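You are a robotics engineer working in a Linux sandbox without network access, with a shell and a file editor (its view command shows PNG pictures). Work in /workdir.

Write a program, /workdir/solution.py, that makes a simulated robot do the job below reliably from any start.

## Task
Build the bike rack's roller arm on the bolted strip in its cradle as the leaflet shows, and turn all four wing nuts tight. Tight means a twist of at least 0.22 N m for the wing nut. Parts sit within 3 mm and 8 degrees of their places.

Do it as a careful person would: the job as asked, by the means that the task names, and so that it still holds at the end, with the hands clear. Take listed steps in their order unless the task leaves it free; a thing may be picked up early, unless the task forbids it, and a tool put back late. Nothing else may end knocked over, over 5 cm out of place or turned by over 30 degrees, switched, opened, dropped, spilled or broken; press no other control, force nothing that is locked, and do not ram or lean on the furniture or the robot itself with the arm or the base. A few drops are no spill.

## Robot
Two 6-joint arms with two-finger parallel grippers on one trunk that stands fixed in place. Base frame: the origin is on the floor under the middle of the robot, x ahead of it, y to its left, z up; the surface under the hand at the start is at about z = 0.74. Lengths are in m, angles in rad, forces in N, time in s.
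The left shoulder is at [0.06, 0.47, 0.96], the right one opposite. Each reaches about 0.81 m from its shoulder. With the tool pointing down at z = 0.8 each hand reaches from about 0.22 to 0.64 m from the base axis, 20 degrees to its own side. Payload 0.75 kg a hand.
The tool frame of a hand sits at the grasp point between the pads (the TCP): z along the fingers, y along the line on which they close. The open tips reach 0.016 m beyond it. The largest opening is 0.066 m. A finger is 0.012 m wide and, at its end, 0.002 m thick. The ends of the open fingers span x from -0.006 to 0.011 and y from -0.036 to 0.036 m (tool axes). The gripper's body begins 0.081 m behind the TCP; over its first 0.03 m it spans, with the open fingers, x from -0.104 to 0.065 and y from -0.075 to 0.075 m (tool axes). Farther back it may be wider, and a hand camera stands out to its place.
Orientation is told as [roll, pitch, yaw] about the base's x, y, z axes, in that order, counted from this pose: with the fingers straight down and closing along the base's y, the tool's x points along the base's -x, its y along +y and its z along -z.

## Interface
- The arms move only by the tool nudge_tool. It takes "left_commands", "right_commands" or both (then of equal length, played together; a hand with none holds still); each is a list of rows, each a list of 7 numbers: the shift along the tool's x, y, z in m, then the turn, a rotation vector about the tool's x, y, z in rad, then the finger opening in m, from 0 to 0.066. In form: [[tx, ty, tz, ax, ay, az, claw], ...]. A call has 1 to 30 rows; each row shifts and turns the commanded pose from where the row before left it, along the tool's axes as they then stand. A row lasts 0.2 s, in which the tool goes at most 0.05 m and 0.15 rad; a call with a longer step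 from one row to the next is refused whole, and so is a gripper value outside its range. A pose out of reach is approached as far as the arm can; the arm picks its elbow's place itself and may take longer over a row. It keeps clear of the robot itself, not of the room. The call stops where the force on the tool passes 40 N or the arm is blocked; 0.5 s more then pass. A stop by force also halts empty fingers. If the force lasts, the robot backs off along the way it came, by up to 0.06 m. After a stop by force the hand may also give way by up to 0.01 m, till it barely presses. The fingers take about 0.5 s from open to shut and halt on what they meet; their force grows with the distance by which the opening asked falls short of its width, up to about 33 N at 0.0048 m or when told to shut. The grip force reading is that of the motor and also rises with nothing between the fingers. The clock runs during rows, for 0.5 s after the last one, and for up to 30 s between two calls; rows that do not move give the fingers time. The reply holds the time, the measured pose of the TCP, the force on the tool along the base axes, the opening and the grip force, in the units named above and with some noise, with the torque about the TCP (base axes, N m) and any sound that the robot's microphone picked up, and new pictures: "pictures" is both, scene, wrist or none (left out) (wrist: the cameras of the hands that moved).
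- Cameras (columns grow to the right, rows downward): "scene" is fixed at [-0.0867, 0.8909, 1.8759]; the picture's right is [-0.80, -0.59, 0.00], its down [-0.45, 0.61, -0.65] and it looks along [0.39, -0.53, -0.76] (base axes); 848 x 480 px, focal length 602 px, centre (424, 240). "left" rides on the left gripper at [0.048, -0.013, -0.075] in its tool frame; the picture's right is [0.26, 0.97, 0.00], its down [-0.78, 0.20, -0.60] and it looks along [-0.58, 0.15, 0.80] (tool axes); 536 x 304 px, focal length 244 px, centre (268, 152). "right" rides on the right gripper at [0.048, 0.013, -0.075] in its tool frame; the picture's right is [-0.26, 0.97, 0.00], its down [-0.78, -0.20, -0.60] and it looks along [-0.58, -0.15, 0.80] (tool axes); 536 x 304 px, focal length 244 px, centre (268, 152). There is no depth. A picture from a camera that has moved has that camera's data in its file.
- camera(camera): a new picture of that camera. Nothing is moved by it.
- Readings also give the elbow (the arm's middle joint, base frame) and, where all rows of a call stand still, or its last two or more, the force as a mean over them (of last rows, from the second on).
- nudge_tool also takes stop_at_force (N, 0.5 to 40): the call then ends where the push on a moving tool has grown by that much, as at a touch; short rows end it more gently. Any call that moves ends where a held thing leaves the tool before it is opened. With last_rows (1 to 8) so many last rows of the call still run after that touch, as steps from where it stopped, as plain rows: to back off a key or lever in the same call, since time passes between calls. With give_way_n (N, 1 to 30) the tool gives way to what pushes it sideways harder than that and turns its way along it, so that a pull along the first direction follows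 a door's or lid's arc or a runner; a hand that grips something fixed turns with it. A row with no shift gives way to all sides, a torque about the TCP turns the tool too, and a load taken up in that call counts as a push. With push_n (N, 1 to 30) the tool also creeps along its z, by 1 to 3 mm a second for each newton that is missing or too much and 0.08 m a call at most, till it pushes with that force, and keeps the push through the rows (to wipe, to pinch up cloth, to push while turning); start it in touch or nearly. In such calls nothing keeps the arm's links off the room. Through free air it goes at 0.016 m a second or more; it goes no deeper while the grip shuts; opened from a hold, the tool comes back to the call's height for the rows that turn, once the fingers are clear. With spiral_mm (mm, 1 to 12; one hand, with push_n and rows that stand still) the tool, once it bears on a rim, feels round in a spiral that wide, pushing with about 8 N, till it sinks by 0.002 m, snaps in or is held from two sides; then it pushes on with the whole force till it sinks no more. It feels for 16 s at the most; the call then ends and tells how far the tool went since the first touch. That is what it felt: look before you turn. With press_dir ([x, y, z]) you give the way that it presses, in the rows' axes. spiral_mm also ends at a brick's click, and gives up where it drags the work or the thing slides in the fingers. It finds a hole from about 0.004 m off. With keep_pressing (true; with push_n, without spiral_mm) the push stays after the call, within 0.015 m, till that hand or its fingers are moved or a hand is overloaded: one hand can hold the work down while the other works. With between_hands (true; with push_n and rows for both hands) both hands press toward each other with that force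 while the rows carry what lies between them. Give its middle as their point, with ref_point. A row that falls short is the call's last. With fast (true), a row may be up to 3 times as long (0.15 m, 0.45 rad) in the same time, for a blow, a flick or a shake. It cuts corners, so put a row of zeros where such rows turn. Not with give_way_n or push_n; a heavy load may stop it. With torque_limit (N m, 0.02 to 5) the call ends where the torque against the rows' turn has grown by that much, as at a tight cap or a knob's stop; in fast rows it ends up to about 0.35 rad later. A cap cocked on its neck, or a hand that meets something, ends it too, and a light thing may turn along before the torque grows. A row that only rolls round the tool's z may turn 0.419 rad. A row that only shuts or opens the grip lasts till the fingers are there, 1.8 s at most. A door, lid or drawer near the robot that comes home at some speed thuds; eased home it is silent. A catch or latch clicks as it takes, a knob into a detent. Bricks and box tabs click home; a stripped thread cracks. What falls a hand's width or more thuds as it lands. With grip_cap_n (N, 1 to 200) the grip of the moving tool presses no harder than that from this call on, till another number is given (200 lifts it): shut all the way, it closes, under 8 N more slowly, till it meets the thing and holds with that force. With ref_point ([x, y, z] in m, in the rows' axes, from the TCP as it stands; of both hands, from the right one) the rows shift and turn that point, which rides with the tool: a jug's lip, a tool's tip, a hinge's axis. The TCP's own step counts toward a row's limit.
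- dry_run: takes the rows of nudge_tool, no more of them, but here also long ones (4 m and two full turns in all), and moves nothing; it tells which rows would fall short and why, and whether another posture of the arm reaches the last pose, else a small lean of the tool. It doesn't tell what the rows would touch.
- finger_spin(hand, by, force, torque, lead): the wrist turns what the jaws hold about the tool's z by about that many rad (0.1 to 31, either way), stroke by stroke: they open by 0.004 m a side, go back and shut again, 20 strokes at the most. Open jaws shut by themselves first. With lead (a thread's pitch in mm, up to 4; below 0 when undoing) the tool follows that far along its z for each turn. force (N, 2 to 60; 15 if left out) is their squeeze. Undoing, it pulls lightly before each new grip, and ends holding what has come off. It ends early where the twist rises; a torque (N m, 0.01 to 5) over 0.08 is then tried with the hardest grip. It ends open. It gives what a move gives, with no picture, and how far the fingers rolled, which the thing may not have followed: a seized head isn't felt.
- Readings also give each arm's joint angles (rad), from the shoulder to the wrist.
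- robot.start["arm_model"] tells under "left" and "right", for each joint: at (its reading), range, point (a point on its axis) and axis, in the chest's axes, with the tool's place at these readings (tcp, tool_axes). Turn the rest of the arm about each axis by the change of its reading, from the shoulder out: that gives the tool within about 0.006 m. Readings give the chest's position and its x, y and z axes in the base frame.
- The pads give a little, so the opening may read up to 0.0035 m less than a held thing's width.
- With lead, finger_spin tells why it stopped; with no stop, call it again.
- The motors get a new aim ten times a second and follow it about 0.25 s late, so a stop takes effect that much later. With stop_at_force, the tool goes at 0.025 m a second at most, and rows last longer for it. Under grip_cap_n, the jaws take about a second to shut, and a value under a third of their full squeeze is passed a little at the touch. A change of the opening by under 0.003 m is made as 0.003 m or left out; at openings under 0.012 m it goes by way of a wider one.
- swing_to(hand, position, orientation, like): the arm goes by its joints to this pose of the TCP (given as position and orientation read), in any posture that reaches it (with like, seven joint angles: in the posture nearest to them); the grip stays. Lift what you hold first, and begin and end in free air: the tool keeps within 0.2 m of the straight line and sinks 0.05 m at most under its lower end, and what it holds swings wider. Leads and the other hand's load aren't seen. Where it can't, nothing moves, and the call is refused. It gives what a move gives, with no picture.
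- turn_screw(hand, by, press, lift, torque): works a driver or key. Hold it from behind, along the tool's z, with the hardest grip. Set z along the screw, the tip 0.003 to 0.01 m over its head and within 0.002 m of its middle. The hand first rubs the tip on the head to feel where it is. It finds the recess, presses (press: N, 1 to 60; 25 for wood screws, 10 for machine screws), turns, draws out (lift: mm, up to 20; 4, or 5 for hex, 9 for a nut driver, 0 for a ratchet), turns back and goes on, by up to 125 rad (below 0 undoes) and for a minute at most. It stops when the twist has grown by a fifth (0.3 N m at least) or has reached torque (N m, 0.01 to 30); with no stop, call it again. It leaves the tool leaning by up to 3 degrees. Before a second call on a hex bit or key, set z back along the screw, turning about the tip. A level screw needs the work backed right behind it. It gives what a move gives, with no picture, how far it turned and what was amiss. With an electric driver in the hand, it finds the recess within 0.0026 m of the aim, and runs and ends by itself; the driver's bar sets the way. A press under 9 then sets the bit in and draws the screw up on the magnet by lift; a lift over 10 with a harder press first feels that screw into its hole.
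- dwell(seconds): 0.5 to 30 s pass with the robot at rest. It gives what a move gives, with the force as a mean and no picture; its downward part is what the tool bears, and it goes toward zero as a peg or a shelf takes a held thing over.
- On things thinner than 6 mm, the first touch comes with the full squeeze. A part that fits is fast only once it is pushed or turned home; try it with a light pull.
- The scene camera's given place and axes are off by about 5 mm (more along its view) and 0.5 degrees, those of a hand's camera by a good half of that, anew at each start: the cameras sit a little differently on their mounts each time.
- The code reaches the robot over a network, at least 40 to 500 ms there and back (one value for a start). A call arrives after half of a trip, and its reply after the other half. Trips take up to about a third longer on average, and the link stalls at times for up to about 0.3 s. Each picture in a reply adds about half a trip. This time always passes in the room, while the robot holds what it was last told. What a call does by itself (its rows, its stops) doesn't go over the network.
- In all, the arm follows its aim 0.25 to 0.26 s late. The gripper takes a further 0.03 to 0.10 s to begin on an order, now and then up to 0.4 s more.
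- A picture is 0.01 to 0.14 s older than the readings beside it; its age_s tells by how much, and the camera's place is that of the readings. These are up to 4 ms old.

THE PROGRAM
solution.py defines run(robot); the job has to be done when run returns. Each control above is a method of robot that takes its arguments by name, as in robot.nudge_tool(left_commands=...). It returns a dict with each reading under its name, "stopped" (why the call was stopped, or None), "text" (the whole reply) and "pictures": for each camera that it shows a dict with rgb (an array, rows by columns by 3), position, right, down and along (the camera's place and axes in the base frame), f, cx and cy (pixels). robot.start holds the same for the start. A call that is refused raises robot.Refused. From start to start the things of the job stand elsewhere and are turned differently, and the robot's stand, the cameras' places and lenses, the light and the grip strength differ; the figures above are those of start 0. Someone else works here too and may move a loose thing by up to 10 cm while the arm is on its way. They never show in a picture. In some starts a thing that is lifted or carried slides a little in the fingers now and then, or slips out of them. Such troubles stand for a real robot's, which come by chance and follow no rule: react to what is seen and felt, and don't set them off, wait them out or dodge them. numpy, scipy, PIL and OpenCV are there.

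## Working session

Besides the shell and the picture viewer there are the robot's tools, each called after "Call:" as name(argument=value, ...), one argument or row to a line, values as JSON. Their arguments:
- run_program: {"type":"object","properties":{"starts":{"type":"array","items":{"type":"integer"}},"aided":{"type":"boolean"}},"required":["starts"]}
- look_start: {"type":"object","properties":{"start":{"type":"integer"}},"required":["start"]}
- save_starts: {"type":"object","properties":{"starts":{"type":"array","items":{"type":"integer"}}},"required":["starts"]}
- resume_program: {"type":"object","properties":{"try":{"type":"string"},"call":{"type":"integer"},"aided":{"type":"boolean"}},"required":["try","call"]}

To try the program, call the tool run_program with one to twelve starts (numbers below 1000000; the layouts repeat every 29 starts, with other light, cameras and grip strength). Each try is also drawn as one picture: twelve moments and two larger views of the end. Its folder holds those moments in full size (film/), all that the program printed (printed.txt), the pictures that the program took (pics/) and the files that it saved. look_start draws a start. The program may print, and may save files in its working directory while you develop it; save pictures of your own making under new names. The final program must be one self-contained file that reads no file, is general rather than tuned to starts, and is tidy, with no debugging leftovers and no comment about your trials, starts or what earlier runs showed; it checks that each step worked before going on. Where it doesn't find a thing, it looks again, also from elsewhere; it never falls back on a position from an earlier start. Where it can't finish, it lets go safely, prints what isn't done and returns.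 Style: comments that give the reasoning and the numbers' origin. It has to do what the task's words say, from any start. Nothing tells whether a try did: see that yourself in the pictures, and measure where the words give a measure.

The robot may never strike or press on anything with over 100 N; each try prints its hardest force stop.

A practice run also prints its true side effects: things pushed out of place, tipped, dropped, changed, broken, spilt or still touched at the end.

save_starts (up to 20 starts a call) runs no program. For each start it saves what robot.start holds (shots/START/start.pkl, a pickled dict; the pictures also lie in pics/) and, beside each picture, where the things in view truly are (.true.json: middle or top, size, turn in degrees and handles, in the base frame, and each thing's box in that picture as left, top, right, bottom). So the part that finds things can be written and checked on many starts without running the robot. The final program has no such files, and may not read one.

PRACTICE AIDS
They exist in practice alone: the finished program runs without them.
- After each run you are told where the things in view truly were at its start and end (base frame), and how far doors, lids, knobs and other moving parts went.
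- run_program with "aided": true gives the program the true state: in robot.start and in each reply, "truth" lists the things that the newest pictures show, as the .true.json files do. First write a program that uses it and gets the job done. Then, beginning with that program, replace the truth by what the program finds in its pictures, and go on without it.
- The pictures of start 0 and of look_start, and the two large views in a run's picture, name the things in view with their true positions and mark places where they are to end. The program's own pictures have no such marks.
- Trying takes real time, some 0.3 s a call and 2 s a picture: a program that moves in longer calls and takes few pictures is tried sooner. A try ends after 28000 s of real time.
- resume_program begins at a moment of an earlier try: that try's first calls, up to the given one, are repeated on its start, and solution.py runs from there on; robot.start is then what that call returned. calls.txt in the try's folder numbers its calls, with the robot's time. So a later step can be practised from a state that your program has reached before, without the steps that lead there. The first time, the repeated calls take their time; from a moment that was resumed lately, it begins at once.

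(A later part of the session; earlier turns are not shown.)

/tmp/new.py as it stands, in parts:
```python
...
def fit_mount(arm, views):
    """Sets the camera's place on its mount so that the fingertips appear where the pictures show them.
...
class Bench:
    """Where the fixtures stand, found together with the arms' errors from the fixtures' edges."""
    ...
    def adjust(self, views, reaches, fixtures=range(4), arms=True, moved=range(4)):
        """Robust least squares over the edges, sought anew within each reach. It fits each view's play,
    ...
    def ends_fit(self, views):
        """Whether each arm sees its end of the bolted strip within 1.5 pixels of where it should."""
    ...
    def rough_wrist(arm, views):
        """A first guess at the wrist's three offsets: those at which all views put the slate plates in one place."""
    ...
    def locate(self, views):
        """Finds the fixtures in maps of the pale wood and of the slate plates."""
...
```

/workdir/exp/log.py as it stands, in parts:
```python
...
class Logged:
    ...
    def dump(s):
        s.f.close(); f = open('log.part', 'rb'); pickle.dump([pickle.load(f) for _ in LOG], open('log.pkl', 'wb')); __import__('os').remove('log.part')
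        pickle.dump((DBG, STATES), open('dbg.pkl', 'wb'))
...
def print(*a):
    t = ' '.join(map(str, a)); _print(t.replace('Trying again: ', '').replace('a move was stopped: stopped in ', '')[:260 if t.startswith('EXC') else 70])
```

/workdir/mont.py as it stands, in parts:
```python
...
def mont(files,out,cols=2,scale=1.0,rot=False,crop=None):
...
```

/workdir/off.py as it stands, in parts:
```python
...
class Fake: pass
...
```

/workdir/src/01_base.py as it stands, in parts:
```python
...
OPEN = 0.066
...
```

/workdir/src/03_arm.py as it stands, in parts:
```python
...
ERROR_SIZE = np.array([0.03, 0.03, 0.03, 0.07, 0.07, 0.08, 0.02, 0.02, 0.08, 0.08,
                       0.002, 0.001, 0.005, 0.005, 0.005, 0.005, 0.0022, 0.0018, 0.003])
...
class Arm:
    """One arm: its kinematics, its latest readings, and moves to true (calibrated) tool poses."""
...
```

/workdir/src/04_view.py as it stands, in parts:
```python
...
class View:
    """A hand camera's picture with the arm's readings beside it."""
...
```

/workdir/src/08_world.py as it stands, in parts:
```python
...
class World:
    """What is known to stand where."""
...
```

```bash
cd /workdir; cat > lp.py <<'E'
import glob,re,sys
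def pics(run):
    return sorted(glob.glob('runs/%s/pics/*_left.png'%run)+glob.glob('runs/%s/pics/*_right.png'%run),key=num)
def num(f): return int(re.findall(r'(\d+)_',f)[-1])
if __name__=='__main__':
    lo,hi=int(sys.argv[2]),int(sys.argv[3])
    fs=[f for f in pics(sys.argv[1]) if lo<=num(f)<=hi]
    print(' '.join(f.split('/')[-1][:-4].replace('_left','L').replace('_right','R') for f in fs))
    if len(sys.argv)>4:
        import mont
        sel=[int(x) for x in sys.argv[5].split(',')] if len(sys.argv)>5 else None
        mont.mont([f for f in fs if not sel or num(f) in sel],'pics/%s.png'%sys.argv[4],3,0.85,True)
E
python3 lp.py 046_start149 84 400; python3 lp.py 046_start149 84 190 v; python3 lp.py 046_start158 1000 1700;  python3 lp.py 046_start155 1000 1700; python3 lp.py 046_start148 380 1400
```

```text
087L 099L 102L 104L 112L 120L 124L 127L 131L 136R 140R 143R 150L 165L 169L 173L 184L 191R 203R 206R 209R 217R 225R 231L 234L 237L 242R 246R 249R 253R 265R 269R 273R 281R 289R 295L 298L 301L 306R 309R 313R 317R 331R 333R 335R 342R 351R 356L 359L 362L 367R 371R 374R 379R 395R 398R
087L 099L 102L 104L 112L 120L 124L 127L 131L 136R 140R 143R 150L 165L 169L 173L 184L
1032R 1046R 1054R 1058R 1061R 1064R 1067R 1074L 1080R 1083R 1086R 1089R 1095R 1111R 1119R 1127L 1134L 1149L 1158L 1167L 1174R 1180R 1193R 1197R 1201R 1206R 1208R 1210R 1217R 1219R 1228R 1230R 1239R 1241R 1248R 1250R 1260R 1262R 1269R 1271R 1278R 1280R 1287R 1289R 1298R 1300R 1312R 1314R 1323R 1325R 1336R 1338R 1358R 1363R 1366R 1369R 1372R 1377L 1380L 1383L 1386L 1389L 1392L 1395L 1398L 1401L 1404L 1407L 1410L 1413L 1416L 1420L 1423L 1426L 1429L 1432L 1437L 1444L 1460L 1468L 1473R 1476R 1479R 1482R 1486R 1489R 1492R 1495R 1498R 1503R 1507R 1510R 1513R 1517R 1521R 1525R 1528R 1531R 1534R 1538R 1541R 1544R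 1547R 1550R 1555R 1559R 1562R 1565R 1568R 1573L 1576L 1579L 1582L 1586L 1589L 1592L 1595L 1598L 1601L 1604L 1607L 1610L 1613L 1616L 1619L 1622L 1625L 1628L 1633L 1636L 1639L 1642L 1645L 1648L 1651L 1654L 1657L 1660L 1663L 1666L 1669L 1672L 1675L 1678L 1681L 1685L 1688L 1691L 1694L
1003R 1005R 1014R 1016R 1023R 1025R 1036R 1038R 1050R 1052R 1063R 1065R 1077R 1079R 1095L 1111L 1119L 1123L 1139L 1142L 1145L 1148L 1152L 1164L 1168L 1171L 1173L 1178L 1184L 1186L 1194L 1196L 1203L 1205L 1212L 1214L 1221L 1223L 1230L 1232L 1239L 1241L 1248L 1250L 1258L 1260L 1269L 1271L 1281L 1283L 1292L 1294L 1304L 1306L 1315L 1317L 1337R 1340R 1343R 1346R 1349R 1354R 1370R 1373R 1376R 1379R 1382R 1387R 1390R 1393R 1396R 1399R 1405L 1408L 1411L 1414L 1417L 1420L 1423L 1426L 1429L 1432L 1435L 1438L 1441L 1444L 1448L 1451L 1454L 1457L 1460L 1465L 1470R 1473R 1476R 1479R 1482R 1485R 1488R 1491R 1494R 1497R 1500R 1504R 1507R 1510R 1513R 1516R 1519R 1522R 1525R 1528R 1534R 1539R 1552R 1564R 1578R 1590R 1593R 1604R 1607R 1619R 1625R 1631R 1635R 1641R 1655R 1661R 1673R 1685R 1698R
390R 394R 400R 405R 408R 415R 423R 430R 438R 442R 457R 462R 465R 471R 478L 489L 494L 501L 505L 509L 512L 519L 524R 527R 534L 546L 550L 553L 565L 571L 582R 595L 597R 599L 601R 605L 606R 610L 611R 633L 636L 639L 644R 648R 651R 655L 666R 677L 679R 685L 686R 690L 691R 701L 702R 707R 710R 717L 724L 736L 740L 750L 753L 757L 759L 768L 770L 777L 779L 789L 791L 798L 800L 807L 809L 816L 818L 826L 828L 835L 837L 848L 850L 862L 864L 873L 875L 887L 889L 902L 917L 926L 932R 936R 948R 956R 963R 967R 970R 972R 979R 987R 993L 996L 999L 1004R 1007R 1011R 1016R 1027R 1034R 1041R 1045R 1048R 1050R 1056R 1064R 1071L 1074L 1077L 1082R 1085R 1088R 1093R 1105R 1112R 1119R 1124R 1126R 1128R 1131R 1134R 1138R 1140R 1147R 1149R 1152R 1155R 1159R 1161R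 1168R 1170R 1178R 1180R 1189R 1191R 1198R 1200R 1207R 1209R 1216R 1218R 1225R 1227R 1237R 1239R 1248R 1250R 1259R 1261R 1284R 1286R 1300R 1302R 1314R 1316R 1321L 1325L 1328L 1333R 1336R 1339R 1343R 1345R 1358R 1360R 1373R 1375R 1387R 1389R
```

View /workdir/pics/v.png

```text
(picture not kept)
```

```bash
cd /workdir; sed -n '/        width = arm.width/,/    def nut_depth/p' src/11_work.py
```

```text
        width = arm.width
        if not (EMPTY if move.width == WING_WIDTH else move.width - 0.0045) < width < move.width + 0.004:
            hands.grip(opening)
            hands.line([approach])
            raise Trouble(f"the fingers closed to {width:.4f} m on a {part.kind.name}")
        world.loose.remove(part)
        held = arm.pose.inv() @ part.pose
        arm.held = Part(part.kind, Pose(held.p * [1, 0, 1] + move.grasp.inv().p * [0, 1, 0], move.grasp.R.T))
        arm.held.failures, arm.held.stops = part.failures - 1, part.stops
        hands.shift(0.012 * UP, 0.006)
        hands.shift(0.03 * UP)
        return True

    def fit_held(self, arm, view, size=1.0):
        """Finds how the part sits in the fingers, and tells whether it shows there. They centre it and square it
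        to their faces; it may slide and swivel between them."""
        held, tool = arm.held, view.tool
        body, (x, y, z) = Body(held.shape, tool @ held.pose), tool.R.T
        unsure = [slide(0.003 * size, [x, z]), slide(0.0004, [y]), twist(0.13 * size, [y]), twist(0.03, [x, z])]
        if held.kind in STRIP_ENDS.values():      # both hands keep it level, but it may roll between the fingers
            x, y, z = body.pose.R.T
            unsure = [slide(0.003 * size, [y, z]), slide(0.0015 * size, [x]),
                      twist(0.1 * size, [y]), twist(0.015, [x, z])]
        if held.kind.sides < 12:
            unsure.append(twist(0.15 * size, [body.pose.z]))
        fit = Fit(body, [view], unsure)
        dbg("held", held.kind.name, share=fit.share, count=fit.count, was=held.pose, now=tool.inv() @ fit.pose)
        if fit.share > 0.35:
            held.pose = tool.inv() @ fit.pose
        return fit.share > 0.35 or (size < 2.5 and self.fit_held(arm, view, 2.5))

    def see_held(self, arm, size=1.0):
        view = look(arm)
        if not self.fit_held(arm, view, size):
            raise Trouble(f"the {arm.held.kind.name} does not sit in the fingers as it should")
        return view

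    def hiding(self, view):
        """What may stand between the camera and a bolt."""
        held = view.arm.held
        return sum(self.world.stacks, []) + ([Body(held.shape, view.tool @ held.pose)] if held else [])

    def fit_site(self, index, view, guess, size):
        """Fits a bolt and the strip round it to a view, close to a guess."""
        unsure = [slide(size), slide(size, [UP]), twist(6 * size, np.eye(3)[:2]), twist(10 * size)]
        return Fit(Body(BOLT_SITES[self.world.strip_on][index], guess), [view], unsure, self.hiding(view))

    def fit_bolt(self, index, view):
        """How surely (up to 1) a view shows a bolt within 12 mm of where it is thought to be, and the pose of its top.
        The strip's long edges fit anywhere along it, so the bolt's end is sought first, on its own."""
        guess = self.world.bolt(index)

        def fit_end(pose, size):
            fit = Fit(Body(BOLT_ENDS[self.world.strip_on], pose), [view],
                      [slide(size), slide(0.3 * size, [UP])], self.hiding(view), 200, 2)
            # The thread and the holes have edges too, but the flat end is of a more even shade.
            uneven = ramp(sample(view.light, view.project(fit.pose.out(BOLT_FACE))).std(), 0.04, 0.3)
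            return fit.share * min(fit.count / 45, 1) * (1 - 0.35 * uneven), fit.pose

        steps = np.linspace(-0.012, 0.012, 7)
        ends = sorted((fit_end(guess.shifted([x, y, 0]), 0.0017) for x in steps for y in steps),
                      key=lambda end: -end[0])
        sites = [self.fit_site(index, view, Pose((*pose.p[:2], guess.p[2]), guess.R), 0.0012)
                 for pose in [guess] + [end[1] for end in ends[:4]]]
        scores = np.array([0.7 * fit_end(site.pose, 0.0002)[0] + 0.3 * site.share for site in sites])
        # The arm's errors explain 2 mm; a place farther off needs better proof.
        best = np.argmax(scores - 0.15 * ramp(norm([site.pose.p - guess.p for site in sites]), 0.002, 0.005))
        dbg("bolt", index, score=scores[best], share=sites[best].share, count=sites[best].count, was=guess, now=sites[best].pose)
        return scores[best], sites[best].pose

    def see_bolt(self, index, view):
        score, bolt = self.fit_bolt(index, view)
        if score > 0.55:
            self.world.note_bolt(index, bolt.p)
        return bolt if score > (0.3 if norm(bolt.p - self.world.bolt(index).p) < 0.004 else 0.45) else None

    def bolt_in_sight(self, arm, tool, index):
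        """How well the upper end of a bolt shows from a tool pose, past the fingers and what they hold.
        Its tip counts most."""
        camera = tool @ arm.true_mount()
        ring = self.world.bolt(index).p + 0.008 * heading(np.arange(6) * np.pi / 3)
        points = np.vstack([ring - depth * UP for depth in (0, 0, 0.003, 0.007, 0.013, 0.02)])
        local = camera.into(points)
        seen = (np.abs(local[:, :2]) < local[:, 2:] * [1.0, 0.58]).all(1)
        for body in (Body(arm.held.shape, tool @ arm.held.pose), Body(fingers_shape(round(arm.width, 3)), tool)):
            seen &= ~body.hides(camera.p, points)
        return seen.mean() - norm(local[0])

    def glimpse_bolt(self, hands, tools, which, index, used):
        """Right over a bolt, the part hides its end. So the hands step aside from these poses,
        for one of them to see it. `used` keeps a cost for each side, so that every look is from another."""
        world, arm = self.world, hands.arms[which]
        carried = [world.top_strip] * (len(tools) > 1)
        score = np.array([self.bolt_in_sight(arm, tools[which].shifted(side), index) for side in SIDES])
        score -= 2 * norm(SIDES) + used
        for holder, tool in zip(hands.arms, tools):
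            aside = tool.shifted(SIDES - 0.002 * UP)
            gap = world.clearance(holder, aside, holder.width, holder.held, carried)
            score[(holder.room(aside) < -0.03) | (gap < 0.005)] -= 10
        side = SIDES[score.argmax()]
        used += 0.25 * (norm(SIDES - side) < 0.02)
        if carried:
            hands.line([tool.shifted(side) for tool in tools], 0.015)
        else:
            world.go(arm, tools[0].shifted(side))
        return self.see_bolt(index, self.see_held(arm))

    @staticmethod
    def nut_depth(view, depth, aside, first):
```

Call:
save_starts(
  starts=[148,149,155,158],
)

```text
shots/148: start.pkl, pics/000_scene.true.json, pics/000_right.true.json, pics/000_left.true.json
shots/149: start.pkl, pics/000_scene.true.json, pics/000_right.true.json, pics/000_left.true.json
shots/155: start.pkl, pics/000_scene.true.json, pics/000_right.true.json, pics/000_left.true.json
shots/158: start.pkl, pics/000_scene.true.json, pics/000_right.true.json, pics/000_left.true.json
```

```bash
cd /workdir; cat runs/046_start149/pics/099_left.json; echo; sed -n '/^class View/,/    def project/p' src/04_view.py; sed -n '/^def look(/,/^$/p' src/04_view.py; sed -n '/^class Arm/,/    def send/p' src/03_arm.py
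```

```text
{"position": [0.5447, 0.3012, 0.9924], "right": [-0.9797, -0.1996, -0.0189], "down": [-0.1755, 0.8081, 0.5622], "along": [-0.097, 0.5542, -0.8267], "f": 243.9, "cx": 268.0, "cy": 152.0, "age_s": 0.112}
class View:
    """A hand camera's picture with the arm's readings beside it."""

    def __init__(self, arm, picture):
        self.arm, self.width = arm, arm.width
        self.q = arm.inverse(camera_pose(picture) @ arm.mount.inv())
        self.rgb = np.asarray(picture["rgb"])[..., :3]
        self.f = picture["f"]
        self.centre = np.array([picture["cx"], picture["cy"]]) - 0.5
        self.play = np.zeros(6)         # this picture's own small turn and shift of the tool (joint play)
        self.update()
        self.free = self.fingerless()
        self.smooth = packed(blur(self.rgb, 0.7).clip(0, 255) / 255)
        self.tints = np.array(self.measure_tints(), np.float16)

    blue = property(lambda self: self.tints[0].astype(np.float32))
    green = property(lambda self: self.tints[1].astype(np.float32))
    light = property(lambda self: self.tints[2].astype(np.float32))

    def update(self):
        self.tool = self.arm.true_pose(self.q).turned(self.play[:3]).shifted(self.play[3:])
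        self.camera = self.tool @ self.arm.true_mount()

    def project(self, points, camera=None):
def look(arm):
    """A picture with the arm at rest."""
    arm.send(arm.still(1), pictures="wrist")
    return View(arm, arm.reply["pictures"][arm.side])
class Arm:
    """One arm: its kinematics, its latest readings, and moves to true (calibrated) tool poses."""

    def __init__(self, robot, side):
        self.robot, self.side = robot, side
        self.sign = 1 if side == "left" else -1
        model = robot.start["arm_model"][side]
        point = np.array(model["point"])
        self.shoulder = point[1] + robot.start["chest position"]
        upper = point[3] - point[1]
        self.upper, self.fore = norm(upper), norm(point[5] - point[3])
        self.hand = norm(model["tcp"] - point[5])
        self.bend = np.arctan2(np.copysign(norm(upper[:2]), upper[0]), upper[2]) - model["at"][1]
        self.error = np.zeros(len(ERROR_SIZE))
        self.opening = OPEN
        self.held = None                # the part in the fingers, with its pose in the tool's axes
        self.read(robot.start)
        self.mount = self.reading.inv() @ camera_pose(robot.start["pictures"][side])

    def chain(self, q):
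        """The tool's pose, and each joint's axis and a point on it."""
        azimuth, lift, elbow, roll, pitch, spin = np.moveaxis(q, -1, 0)
        base = about(2, azimuth)
        fore = base @ about(1, lift + elbow - np.pi / 2)
        rolled = fore @ about(0, roll)
        hand = rolled @ about(1, pitch)
        mid = self.shoulder + self.upper * (base @ about(1, lift + self.bend))[..., 2]
        wrist = mid + self.fore * fore[..., 0]
        tool = Pose(wrist + self.hand * hand[..., 0], hand @ about(0, spin) @ LINK_TO_TOOL)
        top = 0 * mid + self.shoulder
        axis = [base[..., 2], base[..., 1], base[..., 1], fore[..., 0], rolled[..., 1], hand[..., 0]]
        return tool, np.stack(axis, -2), np.stack([top, top, mid, wrist, wrist, wrist], -2)

    def forward(self, q):
        return self.chain(q)[0]

    def inverse(self, pose):
        """Joint angles with the elbow up; a pose out of reach gives a straight elbow."""
        w = pose.p - self.hand * pose.z - self.shoulder
        far, azimuth = norm(w), np.arctan2(w[..., 1], w[..., 0])
        fold = np.arccos(np.clip((far ** 2 - self.upper ** 2 - self.fore ** 2) / (2 * self.upper * self.fore), -1, 1))
        lift = (np.arctan2(norm(w[..., :2]), w[..., 2]) - self.bend
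                - np.arctan2(self.fore * np.sin(fold), self.upper + self.fore * np.cos(fold)))
        elbow = fold + self.bend
        fore = about(2, azimuth) @ about(1, lift + elbow - np.pi / 2)
        m = np.swapaxes(fore, -1, -2) @ pose.R @ LINK_TO_TOOL.T
        return np.stack([azimuth, lift, elbow, np.arctan2(m[..., 1, 0], -m[..., 2, 0]),
                         np.arccos(np.clip(m[..., 0, 0], -1, 1)), np.arctan2(m[..., 0, 1], m[..., 0, 2])], -1)

    def joint_error(self, q, error):
        tool, axis, point = self.chain(q)
        # The weight of the hand acts about 0.12 m behind the TCP.
        lever = dot(np.cross((tool.p - 0.12 * tool.z)[..., None, :] - point, -UP), axis)
        sag = lever[..., 1:5] * error[..., 6:10]
        return error[..., :6] + np.pad(sag, [(0, 0)] * (sag.ndim - 1) + [(1, 1)])

    def true_pose(self, q, error=None):
        """Where the tool really is when the motors read q."""
        error = self.error if error is None else error
        return self.forward(q + self.joint_error(q, error)).shifted(error[..., 10:13])

    def true_mount(self, error=None):
        error = self.error if error is None else error
        return Pose(self.mount.p + error[..., 16:19], self.mount.R @ turn(error[..., 13:16]))

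    def motors_for(self, pose):
        q = self.inverse(pose.shifted(-self.error[10:13]))
        return q - self.joint_error(q, self.error)

    def room(self, pose):
        """How far (rad) the nearest joint is inside its limits at this pose; below 0: out of reach."""
        return joint_room(self.inverse(pose) - self.error[:6])

    def read(self, reply):
        get = lambda name: np.array(reply[f"{self.side}_{name}"], float)
        self.reply = reply
        self.reading = Pose(get("position"), Rotation.from_euler("xyz", get("orientation")).as_matrix() @ TOOL_DOWN)
        self.q = self.inverse(self.reading)
        self.force, self.torque = get("force"), get("wrist_torque")
        self.width = float(get("width"))
        return reply

    @property
    def pose(self):
        return self.true_pose(self.q)

    def motor_torques(self):
        """The torque left in each motor beyond the weight: the force reading belongs to the three
        joints that carry the wrist, the torque reading to the wrist's own."""
        _, axis, point = self.chain(self.q)
        return np.r_[np.cross(axis[:3], point[3] - point[:3]) @ self.force, axis[3:] @ self.torque]

    def aims(self, path):
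        """Aims for a path of motor angles: each joint is led by what its friction takes up."""
        held, lead, last, out = self.motor_torques(), np.zeros(6), self.q, []
        for q in path:
            way, friction = np.sign(q - last), FRICTION.copy()
            reach = norm(self.chain(q)[2][3, :2] - self.shoulder[:2])
            friction[1] = reach * SHOULDER_FRICTION[int(way[1] < 0)]
            moves = np.abs(q - last) > 0.001
            lead = np.where(moves, way * GIVE * np.maximum(friction + way * held, 0), lead)
            last = np.where(moves, q, last)
            out.append(q + lead)
        return self.forward(np.array(out))

    def rows_to(self, aims):
        rows, last = [], self.reading
        for k in range(len(aims.p)):
            step = last.inv() @ aims[k]
            count = int(max(norm(step.p) / 0.048, norm(turn_vector(step.R)) / 0.145)) + 1
            for i in range(count):
                small = Pose().toward(step, i / count).inv() @ Pose().toward(step, (i + 1) / count)
                rows.append([*small.p, *turn_vector(small.R), self.opening])
            last = aims[k]
        return rows

    def still(self, count):
        return [[0.0] * 6 + [self.opening]] * count

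    def send(self, rows, **options):
```

```bash
cd /workdir; sed -n '34,400p' src/05_bench.py
```

```text
        count = max(2, int(2 * half[1 - k] / spacing))
        for side in (-1, 1):
            normal = side * np.eye(3)[k]
            along = ((np.arange(count) + 0.5) / count * 2 - 1)[:, None] * np.eye(3)[1 - k]
            points.append((normal + along + UP) * half)
            normals.append(np.tile(normal, (count, 1)))
    return np.vstack(points), np.vstack(normals)


def find_edges(view, image, points, normals, alongs, reach, fingers=False):
    """Seeks, within `reach` pixels across each model edge, where the image falls fastest on the way out.
    Gives the pixels found, the picture's normals there, and the steps relative to the bright side (0: not seen)."""
    uv = view.project(points)
    tangent = unit(view.project(points + 1e-4 * alongs) - uv)
    across = tangent[:, ::-1] * [1, -1]
    across *= np.sign(dot(view.project(points + 1e-4 * normals) - uv, across))[:, None]
    offsets = np.arange(-reach - 1, reach + 1.01, 0.5)
    line = uv[:, None] + across[:, None] * offsets[:, None]
    profile = sum(sample(image, line + k * tangent[:, None]) for k in (-1, 0, 1))
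    fall = (profile[:, :-4] - profile[:, 4:]) / (np.abs(profile).max(1, keepdims=True) + 3)
    best = fall.argmax(1)
    inner = np.clip(best, 1, fall.shape[1] - 2)
    a, b, c = (fall[np.arange(len(fall)), inner + k] for k in (-1, 0, 1))
    offset = offsets[inner + 2] + 0.25 * np.clip((a - c) / (a - 2 * b + c - 1e-9), -1, 1)
    seen = (best == inner) & (fingers | (sample(view.free, line).min(1) > 0.99))
    return uv + across * offset[:, None], across, b * seen


def fit_mount(arm, views):
    """Sets the camera's place on its mount so that the fingertips appear where the pictures show them.
    Gives these six numbers and their information matrix."""
    greens = [blur(view.rgb[..., 1], 0.7) for view in views]
    # Only the fingers are dark in every picture, so the wide first searches use each pixel's brightest value.
    shadow = np.max(greens, 0)
    shadow = np.minimum(shadow, 0.7 * np.median(shadow))
    for reach in (30, 20, 10, 4, 2):
        found = []
        for view, image in zip(views, greens if reach < 5 else len(views) * [shadow]):
            view.update()
            local, normal, along = fingertip_lines(view.width)
            uv, across, step = find_edges(view, -image, view.tool.out(local), normal @ view.tool.R.T,
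                                          along @ view.tool.R.T, reach, fingers=True)
            found.append(np.c_[local, uv, across][step > 0.15])
        found = np.vstack(found)

        def misses(mount):
            error = np.r_[arm.error[:13], mount]
            pixels = dot(views[0].project(found[:, :3], arm.true_mount(error)) - found[:, 3:5], found[:, 5:])
            return np.r_[pixels / (reach / 8), mount / ERROR_SIZE[13:] * len(views) ** 0.5]

        fit = least_squares(misses, arm.error[13:], loss="soft_l1", x_scale=ERROR_SIZE[13:])
        arm.error[13:] = fit.x
    dbg("mount", share=len(found) / len(views) / len(local))
    if len(found) < 0.7 * len(views) * len(local):
        raise Trouble(f"the {arm.side} camera does not show the fingertips clearly")
    for view in views:
        view.update()
        view.free = view.fingerless()
    # All views show the same fingers, so together they count as one picture.
    return fit.x, fit.jac.T @ fit.jac / len(views)


MAP_STEP = 0.004
MAP = np.stack(np.meshgrid(np.arange(180), np.arange(425), indexing="ij"), -1) * MAP_STEP + (0.15, -0.85)


def mosaic(views, tint, z):
    """A map of one tint at a height, pieced together from the views; near ones count most."""
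    points = np.dstack([MAP, np.full(MAP.shape[:2], z)])
    total = weights = 0
    for view in views:
        uv = view.project(points)
        weight = sample(view.free, uv) * (0.4 / norm(points - view.camera.p)) ** 4
        total, weights = total + weight * sample(tint(view), uv), weights + weight
    return total / (weights + 0.02)


def beyond(place, size, cells=MAP):
    """How far the map's cells lie outside a rectangle at this x, y and yaw."""
    return (np.abs((cells - place[:2]) @ about(2, place[2])[:2, :2]) - np.array(size[:2]) / 2).max(-1)


def best_rectangle(evidence, size, yaws):
    """The x, y and yaw at which a rectangle holds the most of a map's evidence, with the least just outside."""
    reach = int((norm(size) / 2 + 0.02) / MAP_STEP)
    cells = np.stack(np.meshgrid(*[np.arange(-reach, reach + 1) * MAP_STEP] * 2, indexing="ij"), -1)
    best, place = 0.2, None
    for yaw in yaws:
        outside = beyond((0, 0, yaw), size, cells)
        kernel = np.select([outside < 0, outside < 0.016], [1.0, -0.7]) / (outside < 0).sum()
        score = cv2.filter2D(evidence.astype(np.float32), -1, kernel.astype(np.float32), borderType=cv2.BORDER_CONSTANT)
        if score.max() > best:
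            best, place = score.max(), np.r_[MAP.reshape(-1, 2)[score.argmax()], yaw]
    if place is None:
        raise Trouble("a strip or a peg board is not to be seen")
    return place


class Bench:
    """Where the fixtures stand, found together with the arms' errors from the fixtures' edges."""

    def __init__(self, arms):
        self.arms = arms
        self.places = np.zeros((4, 3))                  # x, y and yaw of each fixture
        self.bleed = np.zeros((len(arms), 2))           # pixels by which pale and slate edges seem to lie outward
        self.ends = False                               # whether the strips' and the cradle's ends count as edges
        self.mounts = {}                                # each arm's camera mount as the fingertips tell it

    def frame(self, fixture):
        x, y, yaw = self.places[fixture]
        return Pose((x, y, 0), about(2, yaw))

    def first_hit(self, eye, points):
        """The share of the way from the eye to each point at which a fixture is met (inf: none)."""
        hit = np.full(len(points), np.inf)
        for fixture, _, centre, half in BLOCKS:
            frame = self.frame(fixture)
            start = frame.into(eye) - centre
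            way = frame.into(points) - centre - start + 1e-12
            a, b = (-half - start) / way, (half - start) / way
            enter, leave = np.minimum(a, b).max(1), np.maximum(a, b).min(1)
            hit = np.where((enter < leave) & (enter > 0), np.minimum(hit, enter), hit)
        return hit

    def edges(self, view, reach, fixtures):
        """Measures the strips' tops against their darker ground, and the slate plates' outlines against the table."""
        found = []
        eye = view.camera.p
        for fixture, kind, centre, half in BLOCKS:
            if fixture not in fixtures or kind not in ("strip", "plate"):
                continue
            frame = self.frame(fixture)
            local, normal = rim(half, 0.005)
            used = self.ends | (fixture not in (CRADLE, SPARE)) | (normal[:, 1] == 0)
            local, normal = local[used] + centre, normal[used] @ frame.R.T
            if kind == "plate":             # where its side faces the camera, the outline is the plate's foot
                local[dot(eye - frame.out(local), normal) > 0, 2] = TABLE
            points = frame.out(local)
            clear = (self.first_hit(eye, points + 0.002 * normal) > (0.995 if kind == "strip" else 1.0)) \
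                & (self.first_hit(eye, points) > 0.995) & (norm(points - eye) < 0.6)
            if kind == "plate":
                ground = eye + (points + 0.002 * normal - eye) * ((TABLE - eye[2]) / (points[:, 2:] - eye[2]))
                clear &= self.first_hit(eye, ground) > 1
            if not clear.any():
                continue
            local, normal, points = local[clear], normal[clear], points[clear]
            image = blur(view.rgb[..., 2], 0.7) if kind == "strip" else -blur(view.rgb[..., 0], 0.7)
            uv, across, step = find_edges(view, image, points, normal, np.cross(normal, UP), reach)
            inside, outside = uv - 2.5 * across, uv + 2.5 * across
            if kind == "strip":
                good = sample(view.light, inside) > sample(view.light, outside) + 0.1
                good &= sample(view.blue, inside) > 0.15
            else:
                good = (sample(view.blue, inside) > 0.35) & (sample(view.blue, outside) < 0.35)
            good &= step > 0.08
            count = good.sum()
            found.append(np.c_[np.full(count, fixture), np.full(count, kind == "plate"),
                               local[good], uv[good], across[good]])
        return np.vstack(found) if found else np.zeros((0, 9))

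    def misfit(self, view, edges):
        """Each edge's error in pixels, and its slopes against the view's play and the shared unknowns."""
        fixture, slate = edges[:, 0].astype(int), edges[:, 1].astype(int)
        arm, index, count = view.arm, self.arms.index(view.arm), len(ERROR_SIZE)
        lever = apply(about(2, self.places[fixture, 2]), edges[:, 2:5])
        points = lever + self.places[fixture] * [1, 1, 0]
        across, local = edges[:, 7:], view.camera.into(points)
        error = dot(view.project(points) - edges[:, 5:7], across) + self.bleed[index, slate]
        slope = (np.c_[across, -dot(across, local[:, :2]) / local[:, 2]] * view.f / local[:, 2:]) @ view.camera.R.T
        by_play = -np.c_[np.cross(points - view.tool.p, slope), slope]
        trial = arm.error + np.vstack([np.zeros(count), 1e-6 * np.eye(count)])
        cameras = arm.true_pose(view.q, trial) @ arm.true_mount(trial)
        twist = np.c_[turn_vector(cameras.R[1:] @ cameras.R[0].T), cameras.p[1:] - cameras.p[0]] / 1e-6
        shared = np.zeros((len(edges), len(self.arms) * (count + 2) + 12))
        rows, first = np.arange(len(edges)), index * (count + 2)
        shared[:, first:first + count] = -np.c_[np.cross(points - view.camera.p, slope), slope] @ twist.T
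        shared[rows, first + count + slate] = 1
        for k, column in enumerate([slope[:, 0], slope[:, 1], np.cross(lever, slope)[:, 2]]):
            shared[rows, 3 * fixture + k - 12] = column
        return error, by_play, shared

    def adjust(self, views, reaches, fixtures=range(4), arms=True, moved=range(4)):
        """Robust least squares over the edges, sought anew within each reach. It fits each view's play,
        the places of the fixtures in `moved` and, with `arms`, the arms' errors. Gives the share of edges that fit."""
        count = len(ERROR_SIZE)
        prior = np.r_[np.tile(np.r_[ERROR_SIZE, 0.5, 0.5], len(self.arms)), np.tile([0.05, 0.05, 0.2], 4)] ** -2.0
        free = np.r_[np.full(len(prior) - 12, arms), np.repeat([k in moved for k in range(4)], 3)]
        for reach in reaches:
            found = [self.edges(view, reach, fixtures) for view in views]
            for _ in range(3):
                now = np.r_[np.c_[[arm.error for arm in self.arms], self.bleed].ravel(), np.zeros(12)]
                matrix, pull, kept, errors = np.diag(prior), -prior * now, [], []
                for arm, (mount, information) in self.mounts.items():
                    part = self.arms.index(arm) * (count + 2) + np.arange(13, 19)
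                    matrix[np.ix_(part, part)] = information
                    pull[part] = information @ (mount - arm.error[13:])
                for view, edges in zip(views, found):
                    error, by_play, shared = self.misfit(view, edges)
                    # Neighbouring edge points err alike, so each counts as no better than 0.8 pixel.
                    scale = max(0.5, reach / 4)
                    weight = 1 / (1 + (error / scale) ** 2) / max(0.8, scale) ** 2
                    own = np.linalg.inv(by_play.T * weight @ by_play + np.diag(PLAY_SIZE ** -2))
                    own_pull = -by_play.T @ (weight * error) - view.play / PLAY_SIZE ** 2
                    link = shared.T * weight @ by_play
                    matrix += shared.T * weight @ shared - link @ own @ link.T
                    pull += -shared.T @ (weight * error) - link @ own @ own_pull
                    kept.append((own, own_pull, link))
                    errors.append(error)
                step = np.zeros(len(prior))
                step[free] = np.linalg.solve(matrix[np.ix_(free, free)], pull[free])
                self.places += step[-12:].reshape(4, 3)
                for k, (arm, change) in enumerate(zip(self.arms, step[:-12].reshape(-1, count + 2))):
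                    arm.error = arm.error + change[:count]
                    self.bleed[k] += change[count:]
                for view, (own, own_pull, link) in zip(views, kept):
                    view.play = view.play + own @ (own_pull - link.T @ step)
                    view.update()
        errors = np.concatenate(errors)
        return (np.abs(errors) < 0.8).sum() / max(len(errors), 1)

    def ends_fit(self, views):
        """Whether each arm sees its end of the bolted strip within 1.5 pixels of where it should."""
        for arm in self.arms:
            errors = []
            for view in (view for view in views if view.arm is arm):
                edges = self.edges(view, 10, [CRADLE])
                errors += list(self.misfit(view, edges)[0][arm.sign * edges[:, 3] > STRIP[1] / 2 - 1e-6])
            if not errors or np.median(np.abs(errors)) > 1.5:
                return False
        return True

    @staticmethod
    def rough_wrist(arm, views):
        """A first guess at the wrist's three offsets: those at which all views put the slate plates in one place."""
        grid = lattice(np.arange(0.24, 0.72, 0.008), arm.sign * np.arange(-0.2, 0.7, 0.008), 0.75)
        for sigma in (8, 3):
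            layers = [np.dstack([blur(v.slate() * v.free, sigma) / (blur(v.free, sigma) + 1e-3), v.free])
                      for v in views]

            def discord(offsets):
                arm.error[3:6] = offsets
                for view in views:
                    view.update()
                value, weight = np.array([sample(layer, v.project(grid)) for v, layer in zip(views, layers)]).T
                mean = (value * weight).sum(1, keepdims=True) / (weight.sum(1, keepdims=True) + 1e-6)
                pairs = weight * (weight.sum(1, keepdims=True) > 1.5)
                return (pairs * (value - mean) ** 2).sum() / ((pairs * value ** 2).sum() + 1e-6)

            start = arm.error[3:6].copy()
            options = dict(initial_simplex=start + sigma / 160 * np.eye(4, 3), xatol=1e-3, fatol=1e-4)
            discord(minimize(discord, start, method="Nelder-Mead", options=options).x)

    def locate(self, views):
        """Finds the fixtures in maps of the pale wood and of the slate plates."""
        pale, slate = mosaic(views, View.pale, 0.78), mosaic(views, View.slate, 0.75)
        pale[np.abs(MAP[..., 1]) > 0.62] = 0            # both hands have to reach the strips
        strips = []
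        for _ in range(2):
            strips.append(best_rectangle(pale, STRIP, np.arange(-0.4, 0.41, 0.015)))
            pale[beyond(strips[-1], STRIP) < 0.015] = 0
        # The bolted strip has its cradle all round it.
        strips.sort(key=lambda place: -slate[np.abs(beyond(place, STRIP) - 0.01) < 0.01].mean())
        for fixture, place in zip((CRADLE, SPARE), strips):
            self.places[fixture] = place
            slate[beyond(place, STRIP) < 0.025] = 0
        for fixture, side in ((LEFT_BOARD, 1), (RIGHT_BOARD, -1)):
            own_side = side * (MAP[..., 1] - self.places[CRADLE, 1]) > 0.1
            self.places[fixture] = best_rectangle(slate * own_side, (0.28, 0.125), np.arange(-0.6, 0.61, 0.03))
```

```bash
cd /workdir; cat > fin.py <<'E'
# rebuilds the survey of a run of the final build from its saved pictures
from off import *
import json,lp,os
from PIL import Image
import off
class Fin:
    def __init__(s,run,verbose=False):
        s.run=run; n=int(run.split('_start')[1]); r=Fake(); r.start=pickle.load(open('/workdir/shots/%d/start.pkl'%n,'rb'))
        s.arms=[Arm(r,x) for x in('left','right')]; s.files={(lp.num(f),f.split('_')[-1][0]):f for f in lp.pics(run)}
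    def view(s,c,width=OPEN,side=None):
        k=[k for k in s.files if k[0]==c and (side is None or k[1]==side)][0]; f=s.files[k]; a=s.arms[k[1]=='r']; a.width=width
        p=json.load(open(f[:-3]+'json')); p['rgb']=np.array(Image.open(f).convert('RGB')); v=View(a,p); v.call=c; a.q=v.q; return v
    def survey(s,last=86,say=print):
        ks=[k for k in s.files if 0<k[0]<last]; arms=s.arms; bench,views=Bench(arms),[]
        for j,arm in enumerate(arms):
            arm.error=np.zeros(len(ERROR_SIZE))
            own=[s.view(k[0]) for k in ks[6*j:6*j+6]]
            bench.mounts[arm]=fit_mount(arm,own); bench.rough_wrist(arm,own); views+=own; say('rough',arm.error[3:6])
        bench.locate(views); say(bench.places.ravel())
        say(bench.adjust(views,(10,6,3,2))); say(bench.places.ravel())
        views+=[s.view(k[0]) for k in ks[12:]]
        say(bench.adjust(views,(5,3,2))); say(bench.places.ravel())
        bench.locate(views); bench.ends=True; say(bench.places.ravel())
        for _ in range(3):
            sh=bench.adjust(views,(10,6,3,2)); ok=bench.ends_fit(views); say(sh,ok,bench.places.ravel())
            if sh>0.8 and ok: break
        s.W=World(arms,bench); s.views=views; s.bench=bench
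        for a in arms: say(a.side,(a.error/ERROR_SIZE).round(1))
        say('bleed',bench.bleed.ravel())
        pickle.dump(([a.error for a in arms],bench.places,bench.bleed),open('/workdir/cache/fin_%s.pkl'%s.run,'wb'))
        return s.W
    def load(s):
        e,pl,bl=pickle.load(open('/workdir/cache/fin_%s.pkl'%s.run,'rb')); s.bench=Bench(s.arms); s.bench.places,s.bench.bleed,s.bench.ends=pl,bl,True
        for a,x in zip(s.arms,e): a.error=x
        s.W=World(s.arms,s.bench); return s.W
if __name__=='__main__':
    import sys
    for run in sys.argv[1:]:
        F=Fin(run); last=[k[0] for k in F.files if k[1]=='l' and k[0]>70][0]; print(run,last,len([k for k in F.files if 0<k[0]<last])); F.survey(last)
E
(python3 fin.py 046_start149 046_start158 > /tmp/a.txt 2>&1 & python3 fin.py 046_start148 046_start155 > /tmp/b.txt 2>&1; wait; cat /tmp/a.txt; tail -32 /tmp/b.txt | grep -A4 "True\|046"); grep -n "ERROR_SIZE =" -B4 -A3 src/03_arm.py
```

```text
046_start149 87 29
rough [ 0.0306  0.0373 -0.0287]
rough [-0.0969 -0.0098 -0.023 ]
[ 0.514  0.138  0.005  0.614  0.114  0.05   0.482  0.526  0.     0.514 -0.274 -0.06 ]
0.984172077922078
[ 0.5215  0.1574  0.0311  0.634   0.0104  0.0754  0.4841  0.5334  0.0285  0.517  -0.2813 -0.0998]
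0.9589356798659124
[ 0.5255  0.1686  0.0412  0.6445 -0.0361  0.0855  0.4846  0.5395  0.0409  0.518  -0.2888 -0.1114]
[ 0.534  0.09   0.065  0.63   0.13   0.095  0.482  0.538  0.03   0.518 -0.29  -0.12 ]
0.933651714139519 True [ 0.5258  0.1107  0.0356  0.6282  0.1298  0.0794  0.4851  0.5384  0.0353  0.5108 -0.2715 -0.0691]
left [ 0.9 -0.2  0.2  0.5  0.4 -0.4  0.2  0.1  0.1  0.2  0.1  1.  -0.1 -0.2 -0.2 -0.2  1.2 -0.3  1.3]
right [-0.1  0.1 -0.  -1.3 -0.1 -0.5 -0.   0.  -0.3 -0.4 -0.1 -1.  -0.1 -0.  -0.7  0.2  0.3  2.8 -0.2]
bleed [ 0.3013 -0.2743  0.0534 -0.0511]
046_start158 89 30
rough [-0.022   0.0166  0.0082]
rough [-0.0153  0.0047 -0.0094]
[ 0.422 -0.178  0.005  0.53  -0.194 -0.025  0.39   0.218  0.     0.394 -0.562  0.   ]
0.9936112979152656
[ 0.4182 -0.1596  0.0032  0.5264 -0.1729 -0.0207  0.3917  0.2192  0.0018  0.3935 -0.5586  0.0042]
0.9804159708516775
[ 0.4173 -0.0836  0.0026  0.5259 -0.1831 -0.0211  0.3912  0.2193  0.0028  0.3932 -0.5592  0.0022]
[ 0.418 -0.17   0.005  0.522 -0.19  -0.025  0.39   0.218  0.     0.39  -0.558  0.   ]
0.9903687745532885 True [ 0.4175 -0.1699  0.0024  0.5259 -0.1884 -0.0214  0.3914  0.2201  0.0026  0.393  -0.56    0.0024]
left [ 0.3 -0.3  0.2 -0.3  0.2  0.1  0.2  0.1  0.3  0.3  0.   0.8 -0.3  0.2  0.4  0.2  0.4  2.4  0.6]
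right [ 0.1  0.  -0.  -0.1  0.1 -0.3  0.  -0.   0.2 -0.2 -0.  -0.8 -0.1  0.4 -0.1  0.1 -3.4 -1.9  0.7]
bleed [ 0.0098 -0.1629  0.2332 -0.2366]
046_start148 90 30
rough [ 0.032   0.0002 -0.0199]
rough [-0.0654 -0.0066 -0.0798]
[ 0.526  0.038  0.02   0.63   0.074  0.11   0.494  0.426  0.     0.494 -0.37   0.   ]
0.9935404490925869
--
0.9918180724341235 True [ 0.5204  0.0309  0.0028  0.6306  0.0645  0.1061  0.4941  0.421   0.002   0.4961 -0.3594  0.0033]
left [-0.3 -0.1  0.2  0.5 -0.1 -0.3  0.2  0.2  0.6  0.2  0.  -0.9 -0.1 -0.4  0.2 -0.4 -0.7 -0.8  2.3]
right [ 0.9 -0.   0.1 -0.9 -0.2 -1.   0.2 -0.   0.6 -0.2 -0.   0.9  0.1 -0.5  0.5  0.3 -0.1 -0.8 -1.1]
bleed [ 0.0456 -0.2216  0.2122 -0.215 ]
046_start155 90 30
rough [ 0.0029 -0.0175 -0.0199]
rough [ 0.0406 -0.0283  0.0141]
[ 0.522  0.034 -0.01   0.622  0.074  0.08   0.494  0.422  0.     0.49  -0.35  -0.06 ]
0.9863304981773997
--
0.9888334521263958 True [ 0.5244  0.0325  0.0037  0.6275  0.0746  0.0938  0.4976  0.4226  0.0042  0.497  -0.3558 -0.078 ]
left [ 0.1 -0.2  0.1  0.  -0.3 -0.3  0.3  0.1  0.3  0.1 -0.   1.1 -0.2 -1.1 -1.3  0.3  1.   0.7 -0.4]
right [-0.3 -0.2 -0.   0.6 -0.4  0.2  0.4 -0.2  0.3 -0.1  0.  -1.1 -0.2 -0.4 -0.3  0.1  0.6 -1.4  1. ]
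bleed [ 0.1287 -0.2312  0.2183 -0.2158]
15-GIVE = np.array([0.004, 0.007, 0.004, 0.02, 0.012, 0.035])
16-# What the motors' readings don't show, with its expected size: joint offsets (6), sag of shoulder,
17-# elbow, forearm roll and wrist per metre of lever (4), the shoulder's place (3), and the camera's
18-# turn (3) and shift (3) on its mount.
19:ERROR_SIZE = np.array([0.03, 0.03, 0.03, 0.07, 0.07, 0.08, 0.02, 0.02, 0.08, 0.08,
20-                       0.002, 0.001, 0.005, 0.005, 0.005, 0.005, 0.0022, 0.0018, 0.003])
21-
22-
```

```bash
cd /workdir; python3 lp.py 046_start149 190 400 v 203,206,209,265,269,273,331,333,335
```

```text
191R 203R 206R 209R 217R 225R 231L 234L 237L 242R 246R 249R 253R 265R 269R 273R 281R 289R 295L 298L 301L 306R 309R 313R 317R 331R 333R 335R 342R 351R 356L 359L 362L 367R 371R 374R 379R 395R 398R
```

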